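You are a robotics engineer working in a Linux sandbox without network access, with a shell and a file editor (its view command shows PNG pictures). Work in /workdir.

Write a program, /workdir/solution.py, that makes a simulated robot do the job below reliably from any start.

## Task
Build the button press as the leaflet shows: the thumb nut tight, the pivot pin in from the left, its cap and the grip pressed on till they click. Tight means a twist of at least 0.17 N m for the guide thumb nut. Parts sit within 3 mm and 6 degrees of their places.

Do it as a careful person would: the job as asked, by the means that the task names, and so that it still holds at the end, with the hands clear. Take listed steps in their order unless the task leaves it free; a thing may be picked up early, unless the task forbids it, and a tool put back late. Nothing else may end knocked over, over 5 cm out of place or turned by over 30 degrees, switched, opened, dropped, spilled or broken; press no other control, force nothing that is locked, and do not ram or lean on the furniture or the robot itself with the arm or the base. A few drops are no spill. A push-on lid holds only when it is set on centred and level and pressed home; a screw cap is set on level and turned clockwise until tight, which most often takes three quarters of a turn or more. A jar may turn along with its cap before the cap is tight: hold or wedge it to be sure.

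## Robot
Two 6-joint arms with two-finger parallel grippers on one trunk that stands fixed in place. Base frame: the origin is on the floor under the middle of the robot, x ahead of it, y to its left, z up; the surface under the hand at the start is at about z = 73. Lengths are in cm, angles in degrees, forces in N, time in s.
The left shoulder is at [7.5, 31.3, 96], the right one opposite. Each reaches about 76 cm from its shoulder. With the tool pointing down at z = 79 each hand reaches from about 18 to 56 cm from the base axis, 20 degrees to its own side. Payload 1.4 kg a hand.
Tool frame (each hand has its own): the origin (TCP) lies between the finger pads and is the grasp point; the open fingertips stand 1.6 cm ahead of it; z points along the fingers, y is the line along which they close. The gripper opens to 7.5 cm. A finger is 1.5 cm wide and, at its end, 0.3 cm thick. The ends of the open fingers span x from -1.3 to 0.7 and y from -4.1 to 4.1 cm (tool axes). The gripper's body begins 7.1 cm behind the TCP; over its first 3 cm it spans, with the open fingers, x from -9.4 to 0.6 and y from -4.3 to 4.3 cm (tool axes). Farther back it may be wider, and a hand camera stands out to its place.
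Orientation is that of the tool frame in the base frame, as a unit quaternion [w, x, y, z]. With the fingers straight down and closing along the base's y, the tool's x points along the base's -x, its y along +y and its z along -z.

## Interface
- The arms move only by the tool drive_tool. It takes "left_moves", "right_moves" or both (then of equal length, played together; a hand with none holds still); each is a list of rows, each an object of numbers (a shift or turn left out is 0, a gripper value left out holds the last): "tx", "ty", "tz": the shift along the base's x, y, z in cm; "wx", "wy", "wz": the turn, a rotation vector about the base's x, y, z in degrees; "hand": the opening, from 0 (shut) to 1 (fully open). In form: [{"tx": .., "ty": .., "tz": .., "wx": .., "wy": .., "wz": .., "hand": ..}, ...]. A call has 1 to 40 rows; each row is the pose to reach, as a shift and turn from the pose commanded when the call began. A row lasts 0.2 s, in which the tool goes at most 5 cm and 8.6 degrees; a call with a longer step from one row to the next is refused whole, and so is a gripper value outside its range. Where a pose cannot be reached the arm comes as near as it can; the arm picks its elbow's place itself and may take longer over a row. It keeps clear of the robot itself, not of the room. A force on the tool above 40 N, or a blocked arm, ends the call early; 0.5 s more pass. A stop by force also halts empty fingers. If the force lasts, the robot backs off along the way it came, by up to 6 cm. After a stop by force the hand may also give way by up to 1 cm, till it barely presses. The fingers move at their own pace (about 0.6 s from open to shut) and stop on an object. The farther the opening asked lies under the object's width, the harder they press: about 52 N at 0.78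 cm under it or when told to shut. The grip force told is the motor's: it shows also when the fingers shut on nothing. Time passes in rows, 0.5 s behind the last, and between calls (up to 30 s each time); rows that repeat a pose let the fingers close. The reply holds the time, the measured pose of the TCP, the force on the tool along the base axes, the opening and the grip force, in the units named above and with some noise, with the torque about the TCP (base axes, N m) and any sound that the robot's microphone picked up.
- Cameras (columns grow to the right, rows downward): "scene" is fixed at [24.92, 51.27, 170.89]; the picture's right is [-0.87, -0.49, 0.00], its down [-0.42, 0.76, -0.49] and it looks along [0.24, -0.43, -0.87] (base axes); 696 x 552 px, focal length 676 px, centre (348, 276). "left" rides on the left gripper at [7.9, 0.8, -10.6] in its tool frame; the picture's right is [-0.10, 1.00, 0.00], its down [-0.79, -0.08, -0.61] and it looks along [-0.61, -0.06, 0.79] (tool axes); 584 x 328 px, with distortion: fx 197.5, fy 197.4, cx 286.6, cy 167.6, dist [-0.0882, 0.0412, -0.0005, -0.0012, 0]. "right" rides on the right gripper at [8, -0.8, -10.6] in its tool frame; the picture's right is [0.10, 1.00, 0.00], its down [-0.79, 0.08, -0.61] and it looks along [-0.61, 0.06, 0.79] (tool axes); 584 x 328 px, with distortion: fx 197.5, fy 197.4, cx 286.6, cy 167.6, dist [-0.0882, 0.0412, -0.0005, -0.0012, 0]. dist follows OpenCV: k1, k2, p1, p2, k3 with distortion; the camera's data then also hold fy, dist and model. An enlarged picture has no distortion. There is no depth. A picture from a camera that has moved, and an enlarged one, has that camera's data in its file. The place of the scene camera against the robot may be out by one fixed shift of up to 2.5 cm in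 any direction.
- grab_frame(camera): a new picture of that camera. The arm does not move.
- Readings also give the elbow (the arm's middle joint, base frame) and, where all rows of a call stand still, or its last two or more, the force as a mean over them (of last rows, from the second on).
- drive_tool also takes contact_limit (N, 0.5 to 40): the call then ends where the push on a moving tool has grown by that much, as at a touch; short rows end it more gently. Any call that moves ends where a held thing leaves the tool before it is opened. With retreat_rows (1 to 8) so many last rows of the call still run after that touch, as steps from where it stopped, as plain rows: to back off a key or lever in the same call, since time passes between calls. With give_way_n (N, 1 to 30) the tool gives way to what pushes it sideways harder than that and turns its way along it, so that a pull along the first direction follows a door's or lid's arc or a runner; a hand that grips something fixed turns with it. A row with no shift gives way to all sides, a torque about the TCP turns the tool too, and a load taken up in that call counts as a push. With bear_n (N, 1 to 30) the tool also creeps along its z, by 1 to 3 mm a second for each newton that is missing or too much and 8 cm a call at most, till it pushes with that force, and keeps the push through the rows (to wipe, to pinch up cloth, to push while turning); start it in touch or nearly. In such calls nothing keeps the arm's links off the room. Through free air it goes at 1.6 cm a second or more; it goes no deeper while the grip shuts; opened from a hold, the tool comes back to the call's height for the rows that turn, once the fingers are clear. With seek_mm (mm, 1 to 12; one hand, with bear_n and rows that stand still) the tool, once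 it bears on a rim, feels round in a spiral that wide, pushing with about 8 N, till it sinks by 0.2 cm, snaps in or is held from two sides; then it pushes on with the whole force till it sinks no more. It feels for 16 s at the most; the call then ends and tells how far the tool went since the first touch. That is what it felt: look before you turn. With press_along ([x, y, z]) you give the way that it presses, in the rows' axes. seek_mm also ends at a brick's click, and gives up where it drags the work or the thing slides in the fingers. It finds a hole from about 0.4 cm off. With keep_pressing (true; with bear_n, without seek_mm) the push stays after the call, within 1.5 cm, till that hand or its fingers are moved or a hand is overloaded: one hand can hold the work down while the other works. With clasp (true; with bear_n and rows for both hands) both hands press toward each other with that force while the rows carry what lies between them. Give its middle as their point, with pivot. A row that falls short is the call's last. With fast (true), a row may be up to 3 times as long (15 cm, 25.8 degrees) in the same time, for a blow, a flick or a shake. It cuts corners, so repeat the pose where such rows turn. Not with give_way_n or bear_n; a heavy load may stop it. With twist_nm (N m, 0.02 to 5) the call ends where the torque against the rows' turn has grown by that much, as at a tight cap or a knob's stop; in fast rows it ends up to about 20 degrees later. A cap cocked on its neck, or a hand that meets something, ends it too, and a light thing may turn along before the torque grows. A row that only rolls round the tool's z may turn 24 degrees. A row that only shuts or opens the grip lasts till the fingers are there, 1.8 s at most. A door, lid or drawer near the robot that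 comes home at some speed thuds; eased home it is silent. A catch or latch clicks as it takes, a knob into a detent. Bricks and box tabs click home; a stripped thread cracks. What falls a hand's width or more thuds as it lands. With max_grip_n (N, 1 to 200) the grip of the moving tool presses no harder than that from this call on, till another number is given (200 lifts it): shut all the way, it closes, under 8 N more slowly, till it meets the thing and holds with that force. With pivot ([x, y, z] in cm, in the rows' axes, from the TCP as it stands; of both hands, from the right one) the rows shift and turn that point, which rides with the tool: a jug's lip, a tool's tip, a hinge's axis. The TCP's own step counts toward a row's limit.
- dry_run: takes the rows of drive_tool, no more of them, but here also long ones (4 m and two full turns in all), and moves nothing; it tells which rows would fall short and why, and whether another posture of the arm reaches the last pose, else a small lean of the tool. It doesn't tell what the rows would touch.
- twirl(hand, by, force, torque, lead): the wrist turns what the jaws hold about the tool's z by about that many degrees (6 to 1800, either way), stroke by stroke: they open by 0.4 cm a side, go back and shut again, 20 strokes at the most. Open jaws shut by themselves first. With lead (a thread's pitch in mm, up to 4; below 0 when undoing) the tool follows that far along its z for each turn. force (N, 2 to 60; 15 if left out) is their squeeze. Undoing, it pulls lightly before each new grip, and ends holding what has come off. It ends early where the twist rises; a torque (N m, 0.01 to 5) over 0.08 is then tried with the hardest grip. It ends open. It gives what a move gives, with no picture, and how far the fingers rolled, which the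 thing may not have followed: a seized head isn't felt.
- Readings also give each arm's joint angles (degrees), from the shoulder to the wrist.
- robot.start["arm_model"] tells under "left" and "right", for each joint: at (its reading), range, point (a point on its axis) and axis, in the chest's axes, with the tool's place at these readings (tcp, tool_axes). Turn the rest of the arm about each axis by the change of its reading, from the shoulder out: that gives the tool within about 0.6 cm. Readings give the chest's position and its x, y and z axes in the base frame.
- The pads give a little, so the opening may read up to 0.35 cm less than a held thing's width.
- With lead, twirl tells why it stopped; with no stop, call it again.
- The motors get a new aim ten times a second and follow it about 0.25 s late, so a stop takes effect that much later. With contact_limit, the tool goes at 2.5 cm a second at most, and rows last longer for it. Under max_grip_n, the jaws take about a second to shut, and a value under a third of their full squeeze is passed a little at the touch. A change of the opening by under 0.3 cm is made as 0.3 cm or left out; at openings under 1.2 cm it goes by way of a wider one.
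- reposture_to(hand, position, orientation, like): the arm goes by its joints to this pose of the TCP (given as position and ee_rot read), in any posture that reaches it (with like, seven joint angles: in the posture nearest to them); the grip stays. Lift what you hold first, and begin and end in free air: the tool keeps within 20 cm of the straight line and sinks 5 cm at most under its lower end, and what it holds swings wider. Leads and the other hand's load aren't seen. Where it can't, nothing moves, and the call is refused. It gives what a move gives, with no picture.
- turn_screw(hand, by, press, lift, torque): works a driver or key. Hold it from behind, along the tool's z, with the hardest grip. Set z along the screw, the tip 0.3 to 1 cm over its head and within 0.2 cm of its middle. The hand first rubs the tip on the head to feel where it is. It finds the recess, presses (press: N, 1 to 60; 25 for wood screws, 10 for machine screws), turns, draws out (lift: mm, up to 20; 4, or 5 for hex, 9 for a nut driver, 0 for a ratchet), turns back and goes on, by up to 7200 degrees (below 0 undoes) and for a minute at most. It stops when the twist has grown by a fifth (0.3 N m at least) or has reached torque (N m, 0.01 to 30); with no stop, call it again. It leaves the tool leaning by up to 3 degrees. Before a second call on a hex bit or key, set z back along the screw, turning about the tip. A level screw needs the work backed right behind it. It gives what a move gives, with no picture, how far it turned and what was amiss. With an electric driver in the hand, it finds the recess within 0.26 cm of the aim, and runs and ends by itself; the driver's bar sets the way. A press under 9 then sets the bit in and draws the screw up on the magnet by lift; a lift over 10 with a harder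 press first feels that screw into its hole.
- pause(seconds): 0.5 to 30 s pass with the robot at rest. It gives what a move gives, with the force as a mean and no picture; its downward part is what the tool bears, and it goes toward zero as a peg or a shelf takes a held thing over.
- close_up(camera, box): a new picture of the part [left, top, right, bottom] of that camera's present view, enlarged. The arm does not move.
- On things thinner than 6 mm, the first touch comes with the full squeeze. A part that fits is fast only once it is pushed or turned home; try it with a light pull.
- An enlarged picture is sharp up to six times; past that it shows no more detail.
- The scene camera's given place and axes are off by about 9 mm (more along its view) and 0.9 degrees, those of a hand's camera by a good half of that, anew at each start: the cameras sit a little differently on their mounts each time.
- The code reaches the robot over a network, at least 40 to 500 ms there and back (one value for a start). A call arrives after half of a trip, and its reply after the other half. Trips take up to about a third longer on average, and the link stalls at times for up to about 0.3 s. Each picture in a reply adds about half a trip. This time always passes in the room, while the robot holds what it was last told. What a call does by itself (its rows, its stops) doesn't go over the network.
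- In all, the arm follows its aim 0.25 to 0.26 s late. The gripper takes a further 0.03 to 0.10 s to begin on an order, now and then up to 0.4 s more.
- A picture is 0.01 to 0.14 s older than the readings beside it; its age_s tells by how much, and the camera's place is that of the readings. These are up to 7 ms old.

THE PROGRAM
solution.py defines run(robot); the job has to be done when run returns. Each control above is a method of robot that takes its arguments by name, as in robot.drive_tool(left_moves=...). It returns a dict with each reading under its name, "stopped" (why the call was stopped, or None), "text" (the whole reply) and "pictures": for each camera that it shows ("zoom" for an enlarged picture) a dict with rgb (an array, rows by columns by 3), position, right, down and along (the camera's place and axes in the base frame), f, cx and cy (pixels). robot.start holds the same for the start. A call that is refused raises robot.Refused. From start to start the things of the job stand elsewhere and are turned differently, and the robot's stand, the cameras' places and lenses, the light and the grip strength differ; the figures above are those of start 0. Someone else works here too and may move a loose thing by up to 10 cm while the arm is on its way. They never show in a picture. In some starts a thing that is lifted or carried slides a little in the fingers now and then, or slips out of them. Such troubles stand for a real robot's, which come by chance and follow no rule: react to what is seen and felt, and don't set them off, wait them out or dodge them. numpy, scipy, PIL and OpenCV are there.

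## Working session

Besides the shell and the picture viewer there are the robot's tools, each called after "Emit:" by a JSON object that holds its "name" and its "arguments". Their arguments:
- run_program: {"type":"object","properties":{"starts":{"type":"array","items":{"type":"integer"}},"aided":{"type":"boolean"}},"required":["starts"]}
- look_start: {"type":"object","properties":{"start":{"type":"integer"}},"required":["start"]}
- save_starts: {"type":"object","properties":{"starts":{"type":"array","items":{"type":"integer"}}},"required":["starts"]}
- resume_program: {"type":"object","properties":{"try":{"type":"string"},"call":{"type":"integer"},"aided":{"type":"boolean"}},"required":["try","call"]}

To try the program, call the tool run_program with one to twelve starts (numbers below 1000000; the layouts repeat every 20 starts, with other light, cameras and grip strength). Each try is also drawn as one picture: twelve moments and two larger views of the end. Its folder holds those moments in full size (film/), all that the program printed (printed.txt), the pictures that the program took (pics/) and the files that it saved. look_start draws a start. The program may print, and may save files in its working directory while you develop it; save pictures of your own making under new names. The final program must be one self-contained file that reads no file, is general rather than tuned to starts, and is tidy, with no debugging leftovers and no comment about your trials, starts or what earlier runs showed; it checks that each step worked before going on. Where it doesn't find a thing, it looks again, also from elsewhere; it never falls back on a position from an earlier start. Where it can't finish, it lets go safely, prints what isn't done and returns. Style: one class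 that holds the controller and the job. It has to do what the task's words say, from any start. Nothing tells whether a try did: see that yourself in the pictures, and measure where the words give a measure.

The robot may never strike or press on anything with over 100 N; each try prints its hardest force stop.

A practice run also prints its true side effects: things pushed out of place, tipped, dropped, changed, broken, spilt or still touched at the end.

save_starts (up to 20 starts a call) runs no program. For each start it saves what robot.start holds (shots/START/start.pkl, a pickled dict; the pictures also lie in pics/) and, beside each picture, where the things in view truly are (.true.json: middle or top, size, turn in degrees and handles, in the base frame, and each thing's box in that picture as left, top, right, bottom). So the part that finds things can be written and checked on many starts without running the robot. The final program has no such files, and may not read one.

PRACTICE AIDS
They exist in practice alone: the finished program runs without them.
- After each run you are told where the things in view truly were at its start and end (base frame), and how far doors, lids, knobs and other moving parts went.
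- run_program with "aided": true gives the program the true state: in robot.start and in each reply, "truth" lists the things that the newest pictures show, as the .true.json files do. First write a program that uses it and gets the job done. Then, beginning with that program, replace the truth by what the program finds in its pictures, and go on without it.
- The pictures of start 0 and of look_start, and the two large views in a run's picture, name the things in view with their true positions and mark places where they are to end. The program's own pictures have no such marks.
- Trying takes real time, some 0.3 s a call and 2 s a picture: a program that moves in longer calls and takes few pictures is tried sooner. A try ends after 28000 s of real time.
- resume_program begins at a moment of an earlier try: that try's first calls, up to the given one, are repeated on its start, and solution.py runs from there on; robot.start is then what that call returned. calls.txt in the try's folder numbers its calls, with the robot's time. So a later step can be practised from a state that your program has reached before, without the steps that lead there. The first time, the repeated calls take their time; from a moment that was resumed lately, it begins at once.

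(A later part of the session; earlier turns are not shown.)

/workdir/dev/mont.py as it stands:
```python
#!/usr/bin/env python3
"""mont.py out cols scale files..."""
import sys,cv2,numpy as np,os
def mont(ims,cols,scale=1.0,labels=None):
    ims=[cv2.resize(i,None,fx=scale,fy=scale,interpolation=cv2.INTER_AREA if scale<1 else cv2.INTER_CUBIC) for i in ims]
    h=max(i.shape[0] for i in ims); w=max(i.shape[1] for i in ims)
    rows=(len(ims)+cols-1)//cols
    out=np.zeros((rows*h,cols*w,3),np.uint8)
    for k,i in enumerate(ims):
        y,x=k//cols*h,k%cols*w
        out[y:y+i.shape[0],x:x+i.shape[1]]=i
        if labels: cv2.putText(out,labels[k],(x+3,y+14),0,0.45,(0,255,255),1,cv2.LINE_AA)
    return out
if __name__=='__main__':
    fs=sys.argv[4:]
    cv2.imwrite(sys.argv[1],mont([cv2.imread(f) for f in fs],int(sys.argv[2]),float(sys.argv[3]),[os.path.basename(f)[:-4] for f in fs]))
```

```bash
cd /workdir; cat src/d_core.py
```

```text
# ---------------------------------------------------------------- the controller and the job

# What the pictures teach, in blocks of six numbers: each arm's joint offsets, backlash, passing play and
# camera mount, the scene camera's place and the frame's place.
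BLOCKS = {name: slice(6 * i, 6 * i + 6) for i, name in enumerate(
    [f'{hand} {kind}' for hand in SIDE for kind in ('joints', 'backlash', 'play', 'mount')] + ['scene', 'frame'])}
PLAY = .13
LOOSE = trust_of(1.5, 1.5, 1.5, 4, 4, 4)


class PressBuilder:
    def __init__(self, robot):
        self.robot = robot
        self.state = np.zeros(6 * len(BLOCKS))
        arm = [1, 1, 1, 2.5, 2.5, 3] + [.1] * 6 + [PLAY] * 6 + [.4, .4, .4, .5, .5, .5]
        self.spread = np.diag(np.array(arm * 2 + [1.5, 1.5, 2, 1, 1, 1] + [5, 5, .2, .1, .1, 10]) ** 2)
        self.read, self.gap, self.reply = {}, {}, None
        self.flank = {hand: np.zeros(6) for hand in SIDE}
        self.note(robot.start)
        self.aim = {hand: forward(hand, q) for hand, q in self.read.items()}
        self.lag = {hand: np.array([[-.45, -.9, -.6, -.5, -.55, -.3], [.45, .7, .5, .6, .55, .3]]) for hand in SIDE}
        self.lens = robot.start['pictures']
        self.mounts = {hand: inverse(self.aim[hand]) @ self.told_camera(self.lens[hand]) for hand in SIDE}
        self.frame_anchor = None
        self.loose = {}
        self.seated = {}
        self.held = {}
        self.fixtures = []
        self.random = np.random.default_rng(0)

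    # ------------------------------------------------------------ readings and estimates

    def note(self, reply):
        """Takes in the readings of a reply."""
        self.reply = reply
        for hand in SIDE:
            if hand + '_position' in reply:
                R = Rotation.from_quat(np.roll(reply[hand + '_ee_rot'], -1)).as_matrix()
                self.note_pose(hand, pose(R, reply[hand + '_position']))
                self.gap[hand] = reply[hand + '_finger_gap']
        return reply

    def note_pose(self, hand, T):
        q = joints_for(hand, T)[0]
        kept = np.exp(-np.maximum(np.abs(q - self.read.get(hand, q)) - .08, 0) / 3)
        play = BLOCKS[hand + ' play']
        self.state[play] *= kept
        self.spread[play] *= kept[:, None]
        self.spread[:, play] *= kept
        self.spread[play, play] += np.diag(PLAY ** 2 * (1 - kept ** 2))
        self.read[hand] = q

    @staticmethod
    def told_camera(picture):
        axes = np.array([picture['right'], picture['down'], picture['along']]).T
        return pose(Rotation.from_matrix(axes).as_matrix(), picture['position'])

    def note_flanks(self, hand):
        """Works out on which side of its backlash each joint's torque holds it."""
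        q = self.read[hand]
        lead = joints_for(hand, self.aim[hand])[0] - q - self.lag[hand].mean(0)
        torque = STIFFNESS * np.radians(lead + give(hand, q, (-3.8, 0, -10), 7.5 * Z)) + [0, 5, 4, 0, 0, 0]
        self.flank[hand] = np.tanh(torque / .25)

    def offsets(self, hand):
        return self.state[BLOCKS[hand + ' joints']]

    def joints(self, hand, state=None):
        """The true joint angles."""
        state = self.state if state is None else state
        offsets, backlash, play = (state[..., BLOCKS[f'{hand} {kind}']] for kind in ('joints', 'backlash', 'play'))
        return self.read[hand] + offsets + play - (.2 + backlash) * self.flank[hand]

    def lead(self, hand):
        """By how much each joint's aim leads it."""
        return joints_for(hand, self.aim[hand])[0] + self.offsets(hand) - self.joints(hand)

    def tool(self, hand):
        return forward(hand, self.joints(hand))

    def mount(self, hand, state=None):
        return nudge(self.mounts[hand], (self.state if state is None else state)[..., BLOCKS[hand + ' mount']])

    def camera(self, name, state=None):
        state = self.state if state is None else state
        if name == 'scene':
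            return nudge(self.told_camera(self.lens[name]), state[..., BLOCKS[name]])
        return forward(name, self.joints(name, state)) @ self.mount(name, state)

    def frame(self, state=None):
        return nudge(self.frame_anchor, (self.state if state is None else state)[..., BLOCKS['frame']])

    def unsettle_frame(self, cm, degrees, guess=None):
        """Allows for the frame having slid or turned on the table."""
        block = BLOCKS['frame']
        if guess is not None:
            slid = between(self.frame(), guess)
            self.frame_anchor = self.frame() @ pose(turn(2, slid[5]), [slid[0], slid[1], 0])
            self.state[block] = 0
        self.spread[block, block] += np.diag([cm, cm, 0, 0, 0, degrees]) ** 2

    def learn(self, predict, seen, information, floor):
        """Kalman update from a pose seen by a camera; a pose that is too surprising is refused."""
        noise = np.linalg.inv(information + .01 * LOOSE) + np.diag(floor) ** 2
        state, steps = self.state.copy(), .01 * np.r_[np.zeros((1, len(self.state))), np.eye(len(self.state))]
        for _ in range(3):
            errors = between(seen, predict(state + steps))
            J = (errors[1:] - errors[0]).T / .01
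            surprise = J @ (state - self.state) - errors[0]
            weight = np.linalg.inv(J @ self.spread @ J.T + noise)
            gain = self.spread @ J.T @ weight
            state = self.state + gain @ surprise
        if surprise @ weight @ surprise > 45:
            return False
        rest = np.eye(len(state)) - gain @ J
        self.state, self.spread = state, rest @ self.spread @ rest.T + gain @ noise @ gain.T
        return True

    def place_of(self, name):
        """Where a part is now."""
        for hand, (held, in_camera) in self.held.items():
            if held == name:
                return self.camera(hand) @ in_camera
        return self.frame() @ self.seated[name] if name in self.seated else self.loose[name]

    def in_hand(self, hand):
        """The held part's pose in tool axes."""
        return self.mount(hand) @ self.held[hand][1]

    # ------------------------------------------------------------ pictures

    def look(self, name, point=None, radius=0.):
        """A view of that camera, enlarged so that it shows about radius cm around the point."""
        lens = self.lens[name]
        size = np.array(lens['rgb'].shape[1::-1])
        middle = half = size / 2
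        if point is not None:
            seen = apply(inverse(self.camera(name)), point)
            seen[2] = max(seen[2], 3.)
            ray = seen[:2] / seen[2]
            k1, k2 = lens.get('dist', (0, 0))[:2]
            squared = min(ray @ ray, 2.)
            half = size / 2 * np.clip(2 * lens['f'] * radius / seen[2] / size[1], 1 / 6, 1)
            middle = [lens['cx'], lens['cy']] + lens['f'] * ray * (1 + k1 * squared + k2 * squared ** 2)
            middle = np.clip(middle, half, size - half)
        box = [int(round(edge)) for edge in np.r_[middle - half, middle + half]]
        picture = self.note(self.robot.close_up(camera=name, box=box))['pictures']['zoom']
        if name in SIDE:
            self.note_pose(name, self.told_camera(picture) @ inverse(self.mounts[name]))
        return dict(make_view(picture, self.camera(name)), name=name)

    def cover(self, view, without=()):
        """What may hide things in a view."""
        shapes = [moved(self.tool(hand), finger_shape(self.gap[hand])) for hand in SIDE]
        shapes += [shadow_of(self.arm_boxes(hand)[1:]) for hand in SIDE if hand != view['name']]
        known = [*self.seated, *self.loose, *(name for name, _ in self.held.values())]
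        shapes += [moved(self.place_of(name), PARTS[name].shape) for name in known if name in PARTS and name not in without]
        if 'frame' not in without:
            shapes.append(moved(self.frame(), FRAME_SHAPE))
        return join(*shapes)

    def see_frame(self, view, reach=0.):
        """Corrects the estimates from the frame's edges in a view; reach is how far off they may be."""
        name, T = view['name'], self.frame()
        cover = self.cover(view, ['frame'])
        match = fit(FRAME_SHAPE, T, [view], LOOSE, None, cover, (7, 4, 2, 1))
        if reach or match.score < .4:
            eye = view['camera']
            rolled = [eye @ pose(turn(2, a)) @ inverse(eye) @ T for a in (0, -2.5, 2.5, -5, 5)]
            found = search(FRAME_SHAPE, rolled, view, max(reach, 1.2), LOOSE, (0, 3, 14), cover=cover, cell=3, tries=5)
            match = max(match, found, key=lambda m: m.score)
        if match.score < .36 or match.count < 60:
            return False
        measured = inverse(view['camera']) @ match.pose
        for _ in range(2):
            if self.learn(lambda state: inverse(self.camera(name, state)) @ self.frame(state), measured,
                          match.information, [.01, .01, .01, .03, .03, .03]):
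                view['camera'] = self.camera(name)
                return True
            if match.score < .45:
                break
            self.unsettle_frame(.7, 3)
        return False

    def see_fingers(self, hand):
        """Corrects the hand camera's mount from a view of the fingers."""
        view = self.look(hand, apply(self.tool(hand), (0, 0, -.5)), 3.6)
        guesses = [shift(view['camera'][:3, 2] * depth) @ self.tool(hand) for depth in (0, -.6, .6)]
        match = search(finger_edges(self.gap[hand]), guesses, view, 1.2, trust_of(.5, .5, .5, .6, .6, .6), (0, 0, 0), cell=4)
        return match.score > .6 and self.learn(lambda state: inverse(self.mount(hand, state)), inverse(view['camera']) @ match.pose,
                                                match.information, [.03, .02, .03, .15, .15, .15])

    # ------------------------------------------------------------ free room

    def arm_boxes(self, hand):
        T, shoulder, elbow, cuff, wrist = chain(hand, self.joints(hand))
        side, wide = SIDE[hand], self.gap[hand] / 2
        boxes = [box_of((-2.5, .7), (-wide - .8, wide + .8), (-1.4, 1.6)), box_of((-6, .7), (-wide - 2, wide + 2), (-4, -1.4)),
                 box_of((-9.4, .7), (-max(4.3, wide + 3.3), max(4.3, wide + 3.3)), (-10.1, -4)), post(3.4, (-21, -10), -4.4),
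                 box_of((7.3, 10.1), (.8 * side - 1.4, .8 * side + 1.4), (-13.1, -10.3)), box_of((-1, 8), (-1, 1), (-13, -11.8))]
        motor = arm_balls(hand, self.joints(hand))[-1]
        return boxes_at(T, boxes) + [bar(shoulder, elbow, 4.3), bar(elbow, cuff, 4.3), bar(cuff, wrist, 3.6), bar(wrist, motor, 3.3)]

    def obstacles(self, hand, without=()):
        """Boxes around all that this hand must not touch."""
        level = self.frame()[2, 3]
        boxes = [box_of((0, 120), (-120, 120), (level - 20, level)), box_of((-30, 16), (-22, 22), (50, 102)), *self.fixtures]
        if 'frame' not in without:
            boxes += boxes_at(self.frame(), FRAME_BOXES)
        if 'arm' not in without:
            boxes += self.arm_boxes(OTHER[hand])
        for name in [*self.seated, *self.loose]:
            if name not in without:
                boxes += boxes_at(self.place_of(name), PARTS[name].boxes if name in PARTS else [box_of(*BLOCK_SIZE)])
        return boxes

    def load_balls(self, hand):
        """Balls along the part that a hand holds."""
        if hand not in self.held:
            return np.zeros((0, 5))
        rows = []
        for box in boxes_at(self.in_hand(hand), PARTS[self.held[hand][0]].boxes):
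            radius = box.half.min()
            spans = [np.linspace(radius - half, half - radius, 1 + int(2 * half / max(radius, 1)) * (half > radius)) for half in box.half]
            rows += [(*p, radius, .3) for p in apply(box.pose, np.stack(np.meshgrid(*spans), -1).reshape(-1, 3))]
        return np.array(rows)

    def room(self, hand, q, gap, boxes, loaded=False):
        """Spare room at joint angles: as a share of what is ample for close work, and in cm."""
        balls = hand_balls(hand, gap)
        if loaded:
            balls = np.r_[balls, self.load_balls(hand)]
        links = arm_balls(hand, q)
        points = apply(forward(hand, q), balls[:, :3])
        spare = distance(np.concatenate([points, links], -2), boxes) - np.r_[balls[:, 3], [LINK_RADIUS] * links.shape[-2]]
        share = (spare / np.r_[balls[:, 4], [1.5] * links.shape[-2]]).min(-1)
        camera = points[..., len(hand_balls(hand, gap)) - 1, None, :]
        own = np.linalg.norm(links[..., :6, :] - camera, axis=-1).min(-1) - 6
        return np.minimum(share, own), np.minimum(spare.min(-1), 3 * own)

    def spare_angle(self, hand, q):
        q = q - self.offsets(hand)
        return np.minimum(np.minimum(q - LOWEST, HIGHEST - q).min(-1), (q[..., 2] - ELBOW_BEND - 18) / 2)

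    def reach(self, hand, T):
        """Joint angles for true tool poses, and the degrees that are spare."""
        q, spare = joints_for(hand, T)
        return q, np.where(spare < -10, spare, self.spare_angle(hand, q))

    def way_out(self, hand, q, gap, boxes):
        """A short straight way from close work to free air."""
        T = forward(hand, q)
        share, cm = self.room(hand, q, gap, boxes, True)
        if cm > 2:
            return q[None]
        back = -T[:3, 2]
        flat = unit(back * [1, 1, 0])
        ways = unit([back, Z, back + Z, flat + .3 * Z, flat, back + .6 * T[:3, 0], back - .6 * T[:3, 0], -X + .3 * Z, -X + Z])
        qs, spare = self.reach(hand, shift(ways[:, None] * np.arange(15)[:, None]) @ T)
        shares, cms = self.room(hand, qs, gap, boxes, True)
        good = np.minimum.accumulate(np.minimum(spare - min(1, spare[0, 0]), shares - min(.1, share - .2)), 1) >= 0
        worth = np.where(good, np.minimum(cms, 2.2) + np.minimum.accumulate(np.minimum(shares, 1), 1) - .03 * np.arange(15), -99)
        way, steps = np.unravel_index(worth.argmax(), worth.shape)
        return qs[way, :steps + 1]

    def route(self, hand, start, goal, gap, boxes):
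        """Corners of a way through free air between two postures."""
        ends = self.room(hand, np.array([start, goal]), gap, boxes, True)[1]

        def free(a, b):
            qs = np.linspace(a, b, 3 + int(np.abs((b - a) * [1, 1, 1, .6, .5, .3]).sum() / 3.5))
            apart = [np.abs(qs - end).max(1) for end in (start, goal)]
            need = np.minimum(3., np.minimum(ends[0] - .25 + .08 * apart[0], ends[1] - .25 + .08 * apart[1]))
            return all((self.room(hand, qs[k::3], gap, boxes, True)[1] > need[k::3]).all() for k in range(3))

        if free(start, goal):
            return [start, goal]
        trees = [[[start]], [[goal]]]
        for width in (8, 15, 22, 30, 40, 50):
            vias = start + self.random.random((70, 1)) * (goal - start) + self.random.normal(size=(70, 6)) * width * [.6, .8, 1, 1, 1, 1]
            vias[:, 1] -= .6 * width
            vias = vias[(self.spare_angle(hand, vias) > 3) & (np.abs(vias[:, 0]) < 100)]
            vias = vias[self.room(hand, vias, gap, boxes, True)[1] > 3.5]
            for via in sorted(vias, key=lambda v: np.linalg.norm(v - start) + np.linalg.norm(v - goal))[:20]:
                ways = []
                for tree in trees:
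                    near = sorted(tree[1:], key=lambda way: np.linalg.norm(way[-1] - via))[:2]
                    way = next((way + [via] for way in tree[:1] + near if free(way[-1], via)), None)
                    if way:
                        tree.append(way)
                        ways.append(way)
                if len(ways) == 2:
                    return ways[0] + ways[1][-2::-1]
        raise Trouble(f'no free way for the {hand} hand')

    # ------------------------------------------------------------ motion

    def drive(self, aims, gaps=None, **options):
        """Plays aims (for each hand, poses as the motors read them) as rows; tells whether all were played."""
        count = len(next(iter(aims.values())))
        paths = {hand: [] for hand in aims}
        for i in range(count):
            steps = {hand: (paths[hand][-1] if i else self.aim[hand], aims[hand][i]) for hand in aims}
            sizes = np.array([np.linalg.norm(between(*step).reshape(2, 3), axis=1) for step in steps.values()])
            for hand, step in steps.items():
                paths[hand] += list(blend(*step, 1 + int((sizes / [4.8, 8.3]).max())))
        for first in range(0, len(paths[hand]), 40):
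            moves = {}
            for hand, path in paths.items():
                rows, origin = np.array(path[first:first + 40]), self.aim[hand]
                values = np.c_[rows[:, :3, 3] - origin[:3, 3], rotvec(rows[:, :3, :3] @ origin[:3, :3].T)]
                opening = {'hand': float(np.clip(gaps[hand] / FULL_GAP, 0, 1))} if gaps and hand in gaps else {}
                moves[hand + '_moves'] = [dict(zip(('tx', 'ty', 'tz', 'wx', 'wy', 'wz'), row.tolist()), **opening) for row in values]
            reply = self.note(self.robot.drive_tool(**moves, **options))
            for hand, path in paths.items():
                self.aim[hand] = forward(hand, self.read[hand]) if reply['stopped'] else path[first:first + 40][-1]
                self.note_flanks(hand)
            if reply['stopped']:
                return False
        return True

    def aims_for(self, hand, qs):
        """Joint aims that lead the joints through qs by as much as their friction holds them back."""
        at = self.joints(hand) - self.offsets(hand)
        aim = at + self.lag[hand].mean(0)
        aims, ways = [], np.zeros(6)
        for q in qs - self.offsets(hand):
            going = np.abs(q - at) > .06
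            ways = np.where(going, np.sign(q - at), ways)
            at = np.where(going, q, at)
            aim = np.where(going, at + np.where(ways > 0, self.lag[hand][1], self.lag[hand][0]), aim)
            aims.append(np.clip(aim, LOWEST - 1, HIGHEST + 1))
        return np.array(aims), ways

    def follow(self, hand, qs, gap=None, free=True, **options):
        """Goes through joint angles, a row each; in free air it learns how far the joints lag."""
        before = self.joints(hand)
        aims, ways = self.aims_for(hand, qs)
        done = self.drive({hand: forward(hand, aims)}, None if gap is None else {hand: gap}, **options)
        if done and free:
            lag, lead = self.lag[hand], self.lead(hand)
            for j in np.flatnonzero(ways):
                edge = int(ways[j] > 0)
                stuck = abs(self.joints(hand)[j] - before[j]) < .12 and len(qs) < 3
                change = np.clip(lead[j] - lag[edge, j], -.6, .6)
                lag[:, j] += change * np.where(np.arange(2) == edge, .5, 0 if stuck else .2)
                lag[1 - edge, j] = lag[edge, j] - ways[j] * np.clip(lag[1, j] - lag[0, j], .3, 3)
            np.clip(lag, -2.5, 2.5, lag)
        return done

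    @staticmethod
    def paced(hand, corners, speed=1.):
        """Rows along a way through joint angles, starting and ending gently."""
        dense = np.vstack([np.linspace(a, b, 30) for a, b in zip(corners, corners[1:])])
        T = forward(hand, dense)
        steps = between(T[:-1], T[1:]).reshape(-1, 2, 3)
        length = np.r_[0, np.cumsum((np.linalg.norm(steps, axis=2) / [4.4, 7.6]).max(1) + 1e-9)] / speed
        count = int(np.ceil(length[-1] + 1.2))
        pace = np.minimum(np.minimum(np.arange(count) + 1, count - np.arange(count)) * .4, 1)
        marks = np.cumsum(pace) / pace.sum() * length[-1]
        return np.array([np.interp(marks, length, column) for column in dense.T]).T

    def travel(self, hand, goal, gap=None, without=()):
        """Goes to a posture around all obstacles, and sets the fingers' gap on the way."""
        boxes = self.obstacles(hand, without)
        for _ in range(3):
            out = self.way_out(hand, self.joints(hand), self.gap[hand], boxes)
            into = self.way_out(hand, goal, self.gap[hand] if gap is None else gap, boxes)[::-1]
            corners = self.route(hand, out[-1], into[0], max(self.gap[hand], gap or 0), boxes)
            first = self.paced(hand, out, .4) if len(out) > 1 else out[:0]
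            rest = np.vstack([self.paced(hand, corners)] + ([self.paced(hand, into, .3)] if len(into) > 1 else []))
            if gap is None or not len(first):
                done = self.follow(hand, np.r_[first, rest], gap)
            else:
                done = self.follow(hand, first) and self.follow(hand, rest, gap)
            if done:
                return
            self.check_load(hand)
        raise Trouble(f'the {hand} hand was stopped on its way')

    def check_load(self, hand):
        if hand in self.held and self.gap[hand] < PARTS[self.held[hand][0]].width - .7:
            raise Trouble(f'the {self.held.pop(hand)[0]} slipped out of the {hand} hand')

    def slide(self, hand, T, step=.8, gap=None, free=True, **options):
        """Moves the tool straight to a pose."""
        here = self.tool(hand)
        size = np.linalg.norm(between(here, T).reshape(2, 3), axis=1) / [step, 4 * step]
        return self.follow(hand, joints_for(hand, blend(here, T, 1 + int(size.max())))[0], gap, free, **options)

    def settle(self, hand, T, point=(0, 0, 0), axis=None, within=.06, tries=4):
        """Corrects the joints till a point of the tool is where the pose T has it; along axis it may be further off."""
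        weight = np.diag([1 / within] * 3 + [1 / .9] * 3)
        if axis is not None:
            weight[:3, :3] -= .65 * np.outer(axis, axis) / within
        for attempt in range(tries + 1):
            q, here = self.joints(hand), self.tool(hand)
            error = weight @ np.r_[apply(T, point) - apply(here, point), rotvec(T[:3, :3] @ here[:3, :3].T)]
            if max(np.linalg.norm(error[:3]), np.linalg.norm(error[3:])) < 1 or attempt == tries:
                return np.linalg.norm(error[:3]) * within
            J = weight @ jacobian(hand, q, point)
            choices = []
            for pattern in range(1, 64):
                used = (pattern >> np.arange(6)) & 1 > 0
                step = np.zeros(6)
                step[used] = np.linalg.lstsq(J[:, used], error, rcond=1e-3)[0]
                if np.abs(step[used]).min() > .17:
                    choices.append((np.sum((error - J @ step) ** 2) + .13 ** 2 * np.sum(J[:, used] ** 2), step))
            if choices:
                self.follow(hand, (q + min(choices, key=lambda choice: choice[0])[1])[None])

    def push(self, hand, T, point, forces, torque=(0, 0, 0), **options):
        """Aims at the tool pose T while a point of the tool pushes with the forces, a row each."""
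        return self.drive({hand: self.pushing(hand, T, point, forces, torque)}, **options)

    def pushing(self, hand, T, point, forces, torque=(0, 0, 0)):
        qs = np.broadcast_to(joints_for(hand, T)[0], (len(forces), 6))
        rest = self.lag[hand].mean(0) - self.offsets(hand)
        aims = [q + rest + give(hand, q, point, force, torque) for q, force in zip(qs, forces)]
        return forward(hand, np.clip(aims, LOWEST, HIGHEST))

    def force(self, hand, point=(0, 0, 0)):
        """The force with which a point of the tool pushes, as the joints' lag tells it."""
        q, lag, (low, high) = self.read[hand], self.lead(hand), self.lag[hand]
        per_newton = np.array([give(hand, q, point, axis) for axis in np.eye(3)]).T / (high - low)[:, None]
        return np.linalg.lstsq(per_newton, (lag - (low + high) / 2) / (high - low), rcond=None)[0]

    def set_gap(self, hand, gap, **options):
        self.drive({hand: self.aim[hand][None]}, {hand: gap}, **options)

    def park(self, hand):
        """Folds an arm away to its side."""
        self.travel(hand, np.array([50. * SIDE[hand], -55, 135, 45, 0, 0]))

    # ------------------------------------------------------------ viewpoints

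    def viewpoints(self, hand, point, distances, count=400, without=()):
        """Postures in free air from which the hand's camera looks at a point."""
        draw = self.random.uniform
        R = tool_axes(heading(point - arm_base(hand)) + draw(-70, 70, count), draw(-5, 75, count), draw(-90, 90, count))
        eye = (pose(R) @ self.mount(hand))[:, :3]
        sight = unit(eye[..., 2] - .25 * eye[..., 1])
        q, spare = self.reach(hand, pose(R, point - sight * draw(*distances, (count, 1)) - eye[..., 3]))
        q = q[spare > 5]
        return q[self.room(hand, q, self.gap[hand], self.obstacles(hand, without), True)[1] > 4]

    def calibrate(self, hand, count=5):
        """Learns an arm's errors from views of its fingers and of the frame."""
        centre = apply(self.frame(), (0, 4, 13))
        choices = self.viewpoints(hand, centre, (23, 32), 900)
        choices = choices[forward(hand, choices)[:, 2, 3] > TABLE + 19]
        taken, good, mounted = [], 0, False
        while good < count:
            if len(taken) > 2 * count or not len(choices):
                raise Trouble(f'the {hand} camera does not see the frame')
            near = np.abs(choices - self.joints(hand)).max(1)
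            novel = np.min([np.linalg.norm((choices - q) * [2, 1, 1, 1, 1.3, .8], axis=1) for q in taken], 0) if taken else 0
            taken.append(choices[np.argmax(novel - .5 * near)])
            self.travel(hand, taken[-1], 5.)
            mounted = mounted or self.see_fingers(hand)
            good += self.see_frame(self.look(hand, centre, 13), 4. if good < 2 else 0.)
```

```bash
cd /workdir; cat dev/spy.py dev/t5.py dev/t3.py dev/show.py build.py
```

```text
import pickle,time,os,sys
np.set_printoptions(precision=2,suppress=True,linewidth=170)
NAMES={'die':'lower die','guide':'edge guide','nut':'guide thumb nut','bush':'guide bush','spring':'return spring','ram':'press ram','lever':'press lever','pin':'pivot pin','cap':'pivot cap','grip':'lever grip','block':'die block'}
LOG=open('log.txt','a',buffering=1) if __name__!='offline' else sys.stdout
def log(*a): print(*a,file=LOG)
class Tap:
    def __init__(s,r): s.r=r;s.start=r.start;s.Refused=r.Refused;s.n=0;s.truth={};s.t=0;s.pics=0;s.real=0;s.eat(r.start)
    def eat(s,r):
        for t in r.get('truth',[]) or []: s.truth[t['name']]=t
        s.t=r.get('t',s.t)
    def __getattr__(s,k):
        if k.startswith('__'): raise AttributeError(k)
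        def f(**a):
            s.n+=1;t0=time.time();r=getattr(s.r,k)(**a);s.real+=time.time()-t0;s.eat(r);s.pics+=k in('close_up','grab_frame')
            e=[l[:260] for l in r['text'].split('\n') if l.strip() and not l.startswith(('left_','right_','chest','t:')) and 'joints allow' not in l and 'stops so far' not in l] if k not in('close_up','grab_frame') else []
            if e or r.get('stopped'): log(f'   ! #{s.n} {k}',r.get('stopped'),e)
            return r
        return f
_fit=fit;LAST={}
def fit(shape,T,views,trust,prior=None,cover=NOTHING,widths=(4,2,1)):
    m=_fit(shape,T,views,trust,prior,cover,widths)
    for v in views:
        if 'id' in v:
            d=v['id']['fits'];k=len(shape['edges'])
            if k not in d or m.score>d[k][0]:
                e=outline(shape,m.pose,v,cover);d[k]=(m.score,np.float32(project(v,apply(m.pose,e[:,:3]))),inverse(v['camera'])@m.pose)
    return m
class Spy(PressBuilder):
    def __init__(s,robot):
        s.shots=[];s.t0=time.time();super().__init__(Tap(robot))
    def say(s,*a): log(f'[#{s.robot.n} t={s.robot.t:.0f} real={time.time()-s.t0:.0f} cpu={time.process_time():.0f}]',*a)
    def look(s,name,point=None,radius=0.):
        v=super().look(name,point,radius);n=len(s.shots);os.makedirs('v',exist_ok=True)
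        cv2.imwrite(f'v/{n:03d}.png',v['rgb'][...,::-1])
        v['id']=dict(n=n,call=s.robot.n,name=name,f=v['f'],centre=v['centre'],camera=v['camera'],fits={},by=sys._getframe(1).f_code.co_name,gap=dict(s.gap),read=dict(s.read),mounts=s.mounts,frame=None if s.frame_anchor is None else s.frame(),truth=dict(s.robot.truth),held=dict(s.held),seated=dict(s.seated))
        s.shots.append(v['id']);return v
    def see_frame(s,view,reach=0.):
        a=inverse(view['camera'])@s.frame();ok=super().see_frame(view,reach);d=between(a@shift(0,2,15),inverse(view['camera'])@s.frame()@shift(0,2,15))
        log(f"   v{view['id']['n']} {view['name']} frame {'ok' if ok else 'FAILED'} {max([f[0] for f in view['id']['fits'].values()],default=0):.2f}",d);return ok
    def dump(s): pickle.dump(s.shots,open('shots.pkl','wb'))
    def checkpoint(s,tag):
        d={k:v for k,v in s.__dict__.items() if k not in('robot','shots','t0','reply')};d['_truth']=s.robot.truth;d['_n']=s.robot.n
        os.makedirs('cp',exist_ok=True);pickle.dump({k:(v if k!='fixtures' else [tuple(b) for b in v]) for k,v in d.items()},open(f'cp/{tag}.pkl','wb'));s.say('CHECKPOINT',tag,'call',s.robot.n)
    def restore(s,path):
        d=pickle.load(open(path,'rb'));s.robot.truth=d.pop('_truth');s.robot.n=d.pop('_n');s.__dict__.update(d);s.fixtures=[Box(*b) for b in s.fixtures]
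    def true_frame(s):
        t=s.robot.truth['press frame'];return pose(turn(2,t['yaw']),[*t['centre'][:2],73])@shift(-FRAME_MIDDLE)
    def true_parts(s):
        for k,n in NAMES.items():
            t=s.robot.truth.get(n)
            if not t or k in s.seated: continue
            c=np.array(t['centre']);R=turn(2,t['yaw'])
            if k=='block': s.loose[k]=pose(turn(2,t['yaw']+(90 if t['size'][0]<t['size'][1] else 0)),[c[0],c[1],73])
            elif k=='guide': s.loose[k]=pose(R,[c[0],c[1],73])@shift(.35,0,0)
            elif k=='lever': s.loose[k]=pose(turn(2,t['yaw']),[c[0],c[1],73])@shift(0,7.6,0)
            elif k=='grip': s.loose[k]=along(X,c)@shift(0,0,-3.6)
            else: s.loose[k]=shift(c-[0,0,PARTS[k].height/2])
def resumed(robot,path):
    st=robot.start;d=pickle.load(open(path,'rb'));st['pictures']=d['lens'];s=Spy(robot);s.restore(path);return s
def best(view): return max([f[0] for f in view['id']['fits'].values()],default=0)
def _wrap(name,fn):
    base=getattr(PressBuilder,name,None)
    if base: setattr(Spy,name,lambda s,*a,**k: fn(s,lambda:base(s,*a,**k),*a,**k))
def _loose(s,f,name,view,reach):
    a=s.loose[name];ok=f();log(f"   v{view['id']['n']} {name} loose {ok} {best(view):.2f}",s.loose[name][:3,3]-a[:3,3]);return ok
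def _held(s,f,hand,view,*r):
    a=s.in_hand(hand);ok=f();b=s.in_hand(hand);log(f"   v{view['id']['n']} held {ok} {best(view):.2f}",b[:3,3]-a[:3,3],rotvec(b[:3,:3]@a[:3,:3].T));return ok
def _settle(s,f,hand,T,*a,**k):
    n=s.robot.n;e=f();log(f'   settle {e:.3f} in {s.robot.n-n}');return e
def _bear(s,f,hand,seat,*a,**k):
    b=s.off_seat(hand,seat);e=f();log(f'   #{s.robot.n} bear',a,k,b[:3],'->',s.off_seat(hand,seat),s.force(hand,s.in_hand(hand)[:3,3]));return e
def _take(s,f,hand,name,grasp):
    ok=f();s.say('take',hand,name,ok,'gap',s.gap[hand],s.joints(hand).round());return ok
for n,fn in dict(see_loose=_loose,see_held=_held,settle=_settle,bear=_bear,take=_take).items(): _wrap(n,fn)
def begin(s):
    s.frame_anchor=s.true_frame();s.true_parts()
    for h in SIDE: s.park(h)
    s.see_frame(s.look('scene',apply(s.frame(),(0,4,10)),17),4);s.look('scene')
    for h in SIDE: s.calibrate(h,4);s.park(h)
    s.true_parts();D=s.frame()@inverse(s.true_frame());s.loose={k:D@T for k,T in s.loose.items()};s.checkpoint('cal')
def rel(s,name):
    t=s.robot.truth[NAMES[name]];return apply(inverse(s.true_frame()),t['centre']),t.get('tilt'),t['yaw']
def run(robot):
    s=Spy(robot)
    try:
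        begin(s);name='bush';part=PARTS[name];TILT['bush']=25
        cost,h,g0,g1=s.plan(name,s.frame()@part.seat);s.say('plan',name,cost,h,angle(g0[:3,2],-Z));s.take(h,name,g0)
        seat=part.seat@g1@inverse(g0);q=s.reach(h,s.over_seat(h,seat,part.depth+.9))[0];s.clear_of(h,q);s.travel(h,q)
        s.align(h,seat,part.depth+.7,.2,1);s.checkpoint('hover');D=part.depth;P=s.in_hand(h)[:3,3]
        def eye():
            s.see_frame(s.look(h,apply(s.frame()@seat,(0,0,D)),7));return s.off_seat(h,seat)
        for k in range(18):
            mode=['seek','wobble','tilt'][k%3];A=(s.frame()@seat)[:3,:3];t0=s.robot.t
            off=np.r_[s.random.normal(size=2)*.1,0]
            s.see_held(h,s.look_at_held(h),(.15,2))
            if mode=='tilt':
                S=seat@shift(off)@shift(0,0,D)@pose(turn(1,12))@shift(0,0,-D)
                S=shift(seat[:3,:3]@[-.35,0,0])@S
                s.slide(h,s.over_seat(h,S,D+.5),.5);e0=eye()
                F=A@[0,0,-4.];T=s.over_seat(h,S,D);s.push(h,T,P,[F*.3,F*.6,F,F]);e1=s.off_seat(h,seat)
                G=A@[3.5,0,-4.];s.push(h,T,P,[(F+G)/2,G,G,G]);e2=s.off_seat(h,seat)
                s.push(h,blend(T,s.over_seat(h,seat@shift(0,0,D)@pose(turn(1,-3))@shift(0,0,-D),D-.2),8),P,np.linspace(G,A@[1.5,0,-4.],8));log('  tilt',e1,e2)
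            else:
                s.slide(h,s.over_seat(h,seat@shift(off),D+.3),.4);e0=eye()
                if mode=='seek':
                    r=s.note(s.robot.drive_tool(**{h+'_moves':[{}]*3},bear_n=6,seek_mm=4,press_along=list(-A[:,2])))
                    s.aim[h]=forward(h,s.read[h]);log('  F',r[h+'_ft_force'],r[h+'_torque'])
                else:
                    n=38;f=np.arange(1,n+1)/n;ph=2*np.pi*np.arange(n)/6.3;sw=np.minimum(1+3.2*f,(1-f)*40)
                    s.push(h,s.over_seat(h,seat@shift(off),D-.1),P,np.c_[sw*np.cos(ph),sw*np.sin(ph),-4*np.minimum(1,f*10)]@A.T)
            z=s.off_seat(h,seat);e=eye();s.say('TRIAL',mode,e[2]<D-.3,round(s.robot.t-t0),e0[:3],z[:3],e)
            s.slide(h,s.over_seat(h,seat,D+.7),.4,free=False);s.follow(h,s.joints(h)[None],free=False)
        s.say(s.state.reshape(-1,6))
    finally: s.dump()
def put(s,name):
    part=PARTS[name];cost,h,g0,g1=s.plan(name,s.frame()@part.seat);s.say('plan',name,cost,h,angle(g0[:3,2],-Z))
    if not np.isfinite(cost): return
    if not s.take(h,name,g0): return
    seat=part.seat@g1@inverse(g0)
    q=s.reach(h,s.over_seat(h,seat,part.depth+.9))[0];s.clear_of(h,q);s.travel(h,q,without=['spring'] if name=='ram' else [])
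    s.align(h,seat,part.depth+.7,.2,1)
    for k in range(4):
        s.align(h,seat,part.depth+.25,.06)
        z=s.bear(h,seat,max(part.depth-.5,0),3.5)
        if z<part.depth-.35 or not part.depth: break
        z=s.bear(h,seat,part.depth-.3,4,14,3)
        if z<part.depth-.35: break
        s.slide(h,s.over_seat(h,seat,part.depth+.3),.3,free=False)
    s.bear(h,seat,RELEASE.get(name,0),3,4+int(part.depth*1.5))
    s.look_at_held(h);s.let_go(h);s.seated[name]=part.seat
    s.travel(h,s.viewpoints(h,apply(s.frame(),part.seat[:3,3]),(18,24))[0]);s.look(h,apply(s.frame(),part.seat[:3,3]),5);s.say('done',name,rel(s,name));s.checkpoint(name)
def run(robot):
    s=Spy(robot)
    try:
        begin(s)
        for name in ('die','guide','bush','spring','ram','lever'): put(s,name)
    finally: s.dump()
#!/usr/bin/env python3
"""show.py rundir cols scale ids... -> /tmp/a.png with fitted outlines (id 'r12' = raw)"""
import sys,pickle,cv2,numpy as np,glob
from mont import mont
d=sorted(glob.glob('/workdir/runs/'+sys.argv[1]+'*'))[-1];S=pickle.load(open(d+'/shots.pkl','rb'));ims=[];lab=[]
for a in sys.argv[4:]:
    n=int(a.lstrip('r'));s=S[n];im=cv2.imread(f"{d}/v/{s['n']:03d}.png");F=sorted(s['fits'].values(),key=lambda f:-f[0])[:3]
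    if a[0]!='r':
        for (sc,uv,_),col in zip(F,[(0,255,255),(255,0,255),(255,255,0)]):
            for u in uv: cv2.circle(im,tuple(np.round(u*16).astype(int)),14,col,-1,cv2.LINE_AA,4)
    ims.append(cv2.resize(im,None,fx=584/im.shape[1],fy=584/im.shape[1],interpolation=cv2.INTER_AREA) if im.shape[1]!=584 else im);lab.append(f"{s['n']} {s['name']} {s['by']} "+' '.join(f'{f[0]:.2f}' for f in F))
cv2.imwrite('/tmp/a.png',mont(ims,int(sys.argv[2]),float(sys.argv[3]),lab))
#!/usr/bin/env python3
"""build.py [tail.py]: src/*.py -> dev/sol.py and solution.py (with the dev tail if given)"""
import sys,glob
code=''.join(open(f).read() for f in sorted(glob.glob('/workdir/src/*.py')))
open('/workdir/dev/sol.py','w').write(code)
if len(sys.argv)>1: code+='\n\n'+open('/workdir/dev/spy.py').read()+'\n'+open(sys.argv[1]).read()
open('/workdir/solution.py','w').write(code)
```

```bash
cd /workdir; cat runs/016_start12/log.txt | cut -c1-220 | head -150; cd dev; python show.py 016 4 0.7 10 11 12 13 14 15 16 17 18 19 20 21
```

```text
   v0 scene frame ok 0.67 [ 1.28  0.23  0.19 -0.4  -0.66  1.22]
   v3 left frame ok 0.56 [-0.26 -0.07 -1.75 -3.66  1.1  -1.41]
   v4 left frame ok 0.60 [-0.57  0.11 -0.06 -0.1   0.39  0.25]
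   v5 left frame ok 0.56 [-0.14 -0.17  0.12  0.1  -0.4  -0.03]
   v6 left frame ok 0.54 [ 0.06 -0.13 -0.01 -0.2  -0.23 -0.04]
   v8 right frame FAILED 0.29 [0. 0. 0. 0. 0. 0.]
   v9 right frame ok 0.48 [ 0.04 -2.26  0.28 -1.57  1.32  0.26]
   v10 right frame ok 0.46 [-0.4   0.12  0.35  0.06  1.97  0.01]
   v11 right frame ok 0.51 [-0.05  0.03  0.   -0.02  0.05  0.07]
   v12 right frame ok 0.50 [-0.05  0.08  0.1   0.17  0.13 -0.03]
[#28 t=66 real=37 cpu=7] CHECKPOINT cal call 28
[#28 t=66 real=37 cpu=7] plan bush 1.8733613933613305 right 45.0
   v13 bush loose True 0.65 [-0.1   0.28 -0.03]
   settle 0.132 in 0
   v14 bush loose True 0.61 [0.03 0.02 0.04]
   settle 0.063 in 1
   v15 held True 0.65 [-0.02  0.08 -0.19] [-0.57 -0.19  0.57]
[#39 t=86 real=47 cpu=7] take right bush True gap 2.66 [ 40.  34. 121. -16.  13.  14.]
   v16 right frame ok 0.50 [ 0.01 -0.01 -0.03 -0.19 -0.08  0.22]
   v17 held True 0.48 [ 0.05 -0.02 -0.06] [ 0.08  0.31 -0.09]
   settle 0.110 in 2
[#45 t=98 real=65 cpu=8] CHECKPOINT hover call 45
   v18 held True 0.50 [-0.01  0.01  0.02] [-0.05  0.01  0.05]
   v19 right frame ok 0.49 [ 0.03  0.04  0.05 -0.02  0.05  0.03]
   ! #49 drive_tool None ['the right tool went since the first touch: [0.06, 0.08, -0.09]']
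  F [-1.7, -2.1, 7.1] [-0.05, 0.01, -0.06]
   v20 right frame ok 0.51 [-0.24 -0.26 -0.24 -0.41 -0.07  0.58]
[#50 t=119 real=104 cpu=8] TRIAL seek False 20 [-0.11  0.04  2.96] [0.44 1.57 2.88] [ 0.87  1.49  3.01  9.39 -7.53 -1.4 ]
   v21 held False 0.20 [0. 0. 0.] [0. 0. 0.]
   v22 right frame ok 0.49 [ 0.27 -0.07 -0.47 -0.5  -0.41 -0.11]
   v23 right frame ok 0.49 [ 0.12  0.04 -0.05 -0.04 -0.07 -0.04]
[#57 t=133 real=130 cpu=8] TRIAL wobble False 11 [0.47 1.42 3.02] [0.49 1.3  3.05] [ 0.49  1.45  3.02  2.33 -0.1   1.21]
   v24 held False 0.22 [0. 0. 0.] [0. 0. 0.]
   v25 right frame ok 0.47 [ 0.12 -0.17 -0.17 -0.36 -0.28 -0.21]
  tilt [-0.16  1.45  3.1   2.06 11.03  3.93] [-0.02  1.4   3.12  2.03 10.82  3.71]
   v26 right frame ok 0.51 [ 0.3  -0.02 -0.23 -0.24 -0.34 -0.12]
[#66 t=144 real=150 cpu=9] TRIAL tilt False 8 [-0.16  1.51  3.12] [-0.14  1.34  2.87] [-0.18  1.6   3.01  2.74 -0.88  0.28]
   v27 held False 0.24 [0. 0. 0.] [0. 0. 0.]
   v28 right frame ok 0.50 [-0.   -0.05 -0.01 -0.09 -0.01  0.06]
   ! #72 drive_tool None ['the right tool went since the first touch: [-0.01, -0.07, 0.01]']
  F [0.3, -0.2, 8.5] [0.03, -0.01, -0.03]
   v29 right frame ok 0.50 [-0.24 -0.15  0.02 -0.04  0.04  0.34]
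[#73 t=165 real=188 cpu=9] TRIAL seek False 19 [-0.52  0.89  3.02] [-0.85  0.92  3.08] [-0.54  0.8   3.02  0.35  1.16 -0.1 ]
   v30 held False 0.25 [0. 0. 0.] [0. 0. 0.]
   v31 right frame ok 0.48 [ 0.11  0.07  0.03  0.07 -0.08 -0.07]
   v32 right frame ok 0.47 [ 0.28 -0.11 -0.15 -0.22 -0.14  0.14]
[#80 t=177 real=211 cpu=10] TRIAL wobble False 10 [-0.22 -0.39  2.86] [-0.12 -0.34  2.71] [-0.11 -0.04  2.78 -0.68  0.18 -0.49]
   v33 held False 0.24 [0. 0. 0.] [0. 0. 0.]
   v34 right frame ok 0.46 [ 0.01 -0.02 -0.07 -0.06 -0.23 -0.31]
  tilt [-0.35 -0.4   2.97 -0.98 11.89  2.01] [-0.14 -0.44  3.   -0.89 11.74  1.6 ]
   v35 right frame ok 0.46 [ 0.08  0.04 -0.13 -0.09 -0.19  0.06]
[#89 t=188 real=229 cpu=10] TRIAL tilt False 8 [-0.23 -0.44  2.97] [-0.06 -0.18  2.79] [-0.03 -0.16  2.81 -0.05 -1.52 -1.36]
   v36 held False 0.26 [0. 0. 0.] [0. 0. 0.]
   v37 right frame ok 0.47 [-0.08  0.06  0.12  0.15  0.05  0.08]
   ! #95 drive_tool None ['the right tool went since the first touch: [-0.15, -0.08, -0.03]']
  F [-3.7, 1.2, 8.2] [-0.01, -0.04, 0.0]
   v38 right frame ok 0.43 [ 0.08  0.05 -0.05 -0.   -0.16 -0.04]
[#96 t=209 real=263 cpu=11] TRIAL seek False 19 [-0.2  -0.47  2.86] [-0.27 -0.33  2.88] [-0.26 -0.27  2.83  3.65  0.13  1.55]
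   v39 held False 0.26 [0. 0. 0.] [0. 0. 0.]
   v40 right frame ok 0.48 [ 0.1   0.08  0.04  0.09 -0.09 -0.13]
   v41 right frame ok 0.44 [ 0.09 -0.08 -0.16 -0.24 -0.19  0.  ]
[#103 t=221 real=284 cpu=11] TRIAL wobble True 10 [-0.21 -0.25  2.82] [0.26 0.74 2.22] [ 0.37  0.85  2.27  1.14  0.76 -0.88]
   v42 held False 0.20 [0. 0. 0.] [0. 0. 0.]
   v43 right frame ok 0.47 [ 0.22 -0.1  -0.28 -0.28 -0.49 -0.26]
  tilt [-0.22  0.34  2.47  0.31 12.99  1.41] [-0.06  0.49  2.44  0.86 12.75  0.64]
   v44 right frame ok 0.46 [ 0.16  0.01 -0.03 -0.03 -0.16 -0.09]
[#112 t=232 real=299 cpu=11] TRIAL tilt True 8 [-0.2   0.31  2.43] [0.67 0.78 2.18] [ 0.64  0.9   2.09  1.91 -1.44 -2.76]
   v45 held False 0.23 [0. 0. 0.] [0. 0. 0.]
   v46 right frame ok 0.50 [-0.29 -0.    0.1   0.14  0.22  0.16]
   ! #118 drive_tool None ['the right tool went since the first touch: [0.02, -0.05, -0.06]']
  F [0.7, 0.6, 7.1] [0.14, -0.01, -0.02]
   v47 right frame ok 0.49 [-0.06 -0.03  0.05  0.06  0.06 -0.03]
[#119 t=254 real=330 cpu=12] TRIAL seek True 20 [-0.07 -2.97  1.03] [ 0.09 -2.62  1.06] [ 0.24 -2.63  0.98 -0.29 -1.5  -2.73]
   v48 held False 0.22 [0. 0. 0.] [0. 0. 0.]
   v49 right frame ok 0.52 [ 0.12 -0.11  0.04 -0.14  0.14 -0.2 ]
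   v50 right frame ok 0.51 [-0.18 -0.15  0.04 -0.02  0.06  0.28]
[#126 t=270 real=348 cpu=12] TRIAL wobble True 12 [-1.09 -2.93  0.65] [-1.3  -2.83  0.75] [-1.02 -2.91  0.64 -7.48  2.18 -0.06]
   v51 held False 0.19 [0. 0. 0.] [0. 0. 0.]
   v52 right frame ok 0.50 [-0.05 -0.05 -0.07 -0.04 -0.07  0.09]
  tilt [-1.79 -2.86  1.03 -6.61 14.44  2.  ] [-0.96 -3.09  1.01 -6.99 13.12  0.39]
   v53 right frame ok 0.50 [-0.2  -0.03  0.11  0.14  0.1   0.21]
[#135 t=282 real=363 cpu=13] TRIAL tilt True 8 [-1.73 -3.01  0.96] [-0.86 -3.07  0.87] [-0.66 -3.21  0.73 -6.9  -0.16 -1.53]
   v54 held False 0.20 [0. 0. 0.] [0. 0. 0.]
   v55 right frame ok 0.51 [ 0.11  0.02  0.11  0.01  0.14 -0.25]
   ! #141 drive_tool None ['the right tool went since the first touch: [-0.3, 0.09, -0.19]']
  F [4.0, 3.6, 4.7] [0.03, -0.05, 0.03]
   v56 right frame ok 0.48 [ 0.1   0.06 -0.13 -0.03 -0.18 -0.12]
[#142 t=308 real=389 cpu=13] TRIAL seek True 21 [-1.43 -2.77  0.68] [-1.47 -2.31  0.59] [-1.49 -2.24  0.6   2.96 -0.31  1.06]
   v57 held False 0.20 [0. 0. 0.] [0. 0. 0.]
   v58 right frame ok 0.52 [-0.34 -0.06  0.06  0.08  0.25  0.36]
   v59 right frame ok 0.50 [ 0.02  0.05 -0.01  0.06 -0.04 -0.05]
[#149 t=323 real=407 cpu=13] TRIAL wobble True 12 [-0.67 -3.01  0.97] [-0.77 -3.21  0.85] [-0.73 -3.24  0.78 -6.89  2.55 -1.17]
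   v60 held False 0.20 [0. 0. 0.] [0. 0. 0.]
   v61 right frame ok 0.51 [ 0.04  0.06  0.01  0.08  0.01 -0.06]
  tilt [-1.32 -3.01  1.03 -6.7  14.57  0.38] [-0.74 -3.16  1.01 -6.85 13.55 -0.5 ]
   v62 right frame ok 0.51 [-0.18  0.05  0.11  0.19  0.14  0.12]
[#158 t=336 real=419 cpu=14] TRIAL tilt True 8 [-1.17 -3.13  0.95] [-0.8  -3.06  0.91] [-0.7  -3.24  0.77 -6.89  0.51 -1.92]
   v63 held False 0.22 [0. 0. 0.] [0. 0. 0.]
   v64 right frame ok 0.49 [-0.15  0.03  0.11  0.07  0.31  0.04]
   ! #164 drive_tool stopped in row 3 (right hand): it sank and bears again, or is held from two sides; the commanded pose is now the measured one ['the right tool went since the first touch: [-0.5, -0.29, -1.91]', 'stop
  F [-0.9, -0.7, -1.0] [-0.04, -0.01, 0.0]
   v65 right frame ok 0.48 [-0.07  0.09  0.15  0.21  0.15  0.12]
[#165 t=354 real=439 cpu=14] TRIAL seek True 14 [-1.9  -4.16  0.33] [-1.83 -3.47 -6.32] [-1.83 -3.61 -6.49 -7.4   2.93  0.39]
   v66 held False 0.22 [0. 0. 0.] [0. 0. 0.]
   v67 right frame ok 0.52 [-0.32  0.05  0.23  0.29  0.35  0.33]
   v68 right frame ok 0.48 [ 0.13  0.09  0.04  0.11 -0.08 -0.16]
[#172 t=373 real=461 cpu=15] TRIAL wobble True 12 [0.68 1.06 3.91] [-1.22 -0.31  1.85] [-1.29 -0.27  1.76 -1.66  2.76  0.57]
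   v69 held False 0.18 [0. 0. 0.] [0. 0. 0.]
   v70 right frame ok 0.50 [-0.2   0.07  0.14  0.23  0.17  0.14]
  tilt [-0.56  0.18  2.74 -0.14 12.42 -0.38] [ 1.4  -0.34  2.63 -0.79  9.68 -2.4 ]
   v71 right frame ok 0.45 [-0.36 -0.07  0.2   0.18  0.38  0.33]
[#181 t=385 real=473 cpu=15] TRIAL tilt True 8 [-0.16  1.73  5.12] [ 1.7  -0.36  2.46] [ 1.95 -0.63  2.19 -1.23 -3.95 -2.7 ]
[#183 t=388 real=476 cpu=15] [[-0.58  0.56 -0.81 -3.35 -0.5  -0.54]
 [-0.13 -0.01  0.01 -0.   -0.02  0.01]
 [-0.    0.   -0.   -0.    0.01 -0.  ]
 [-0.12  0.19 -0.93  0.35  0.14 -0.23]
 [-0.75 -0.39 -0.19 -1.39 -2.24 -0.58]
 [-0.14 -0.12 -0.11  0.09 -0.17  0.04]
 [-0.23  0.13  0.01  0.02 -0.04  0.06]
 [-0.18  0.37  0.51 -0.1  -0.06 -0.03]
 [-3.11 -0.73  0.71 -0.08  1.2   2.21]
 [ 1.23  1.42  0.04 -0.15 -0.12 -1.47]]
```

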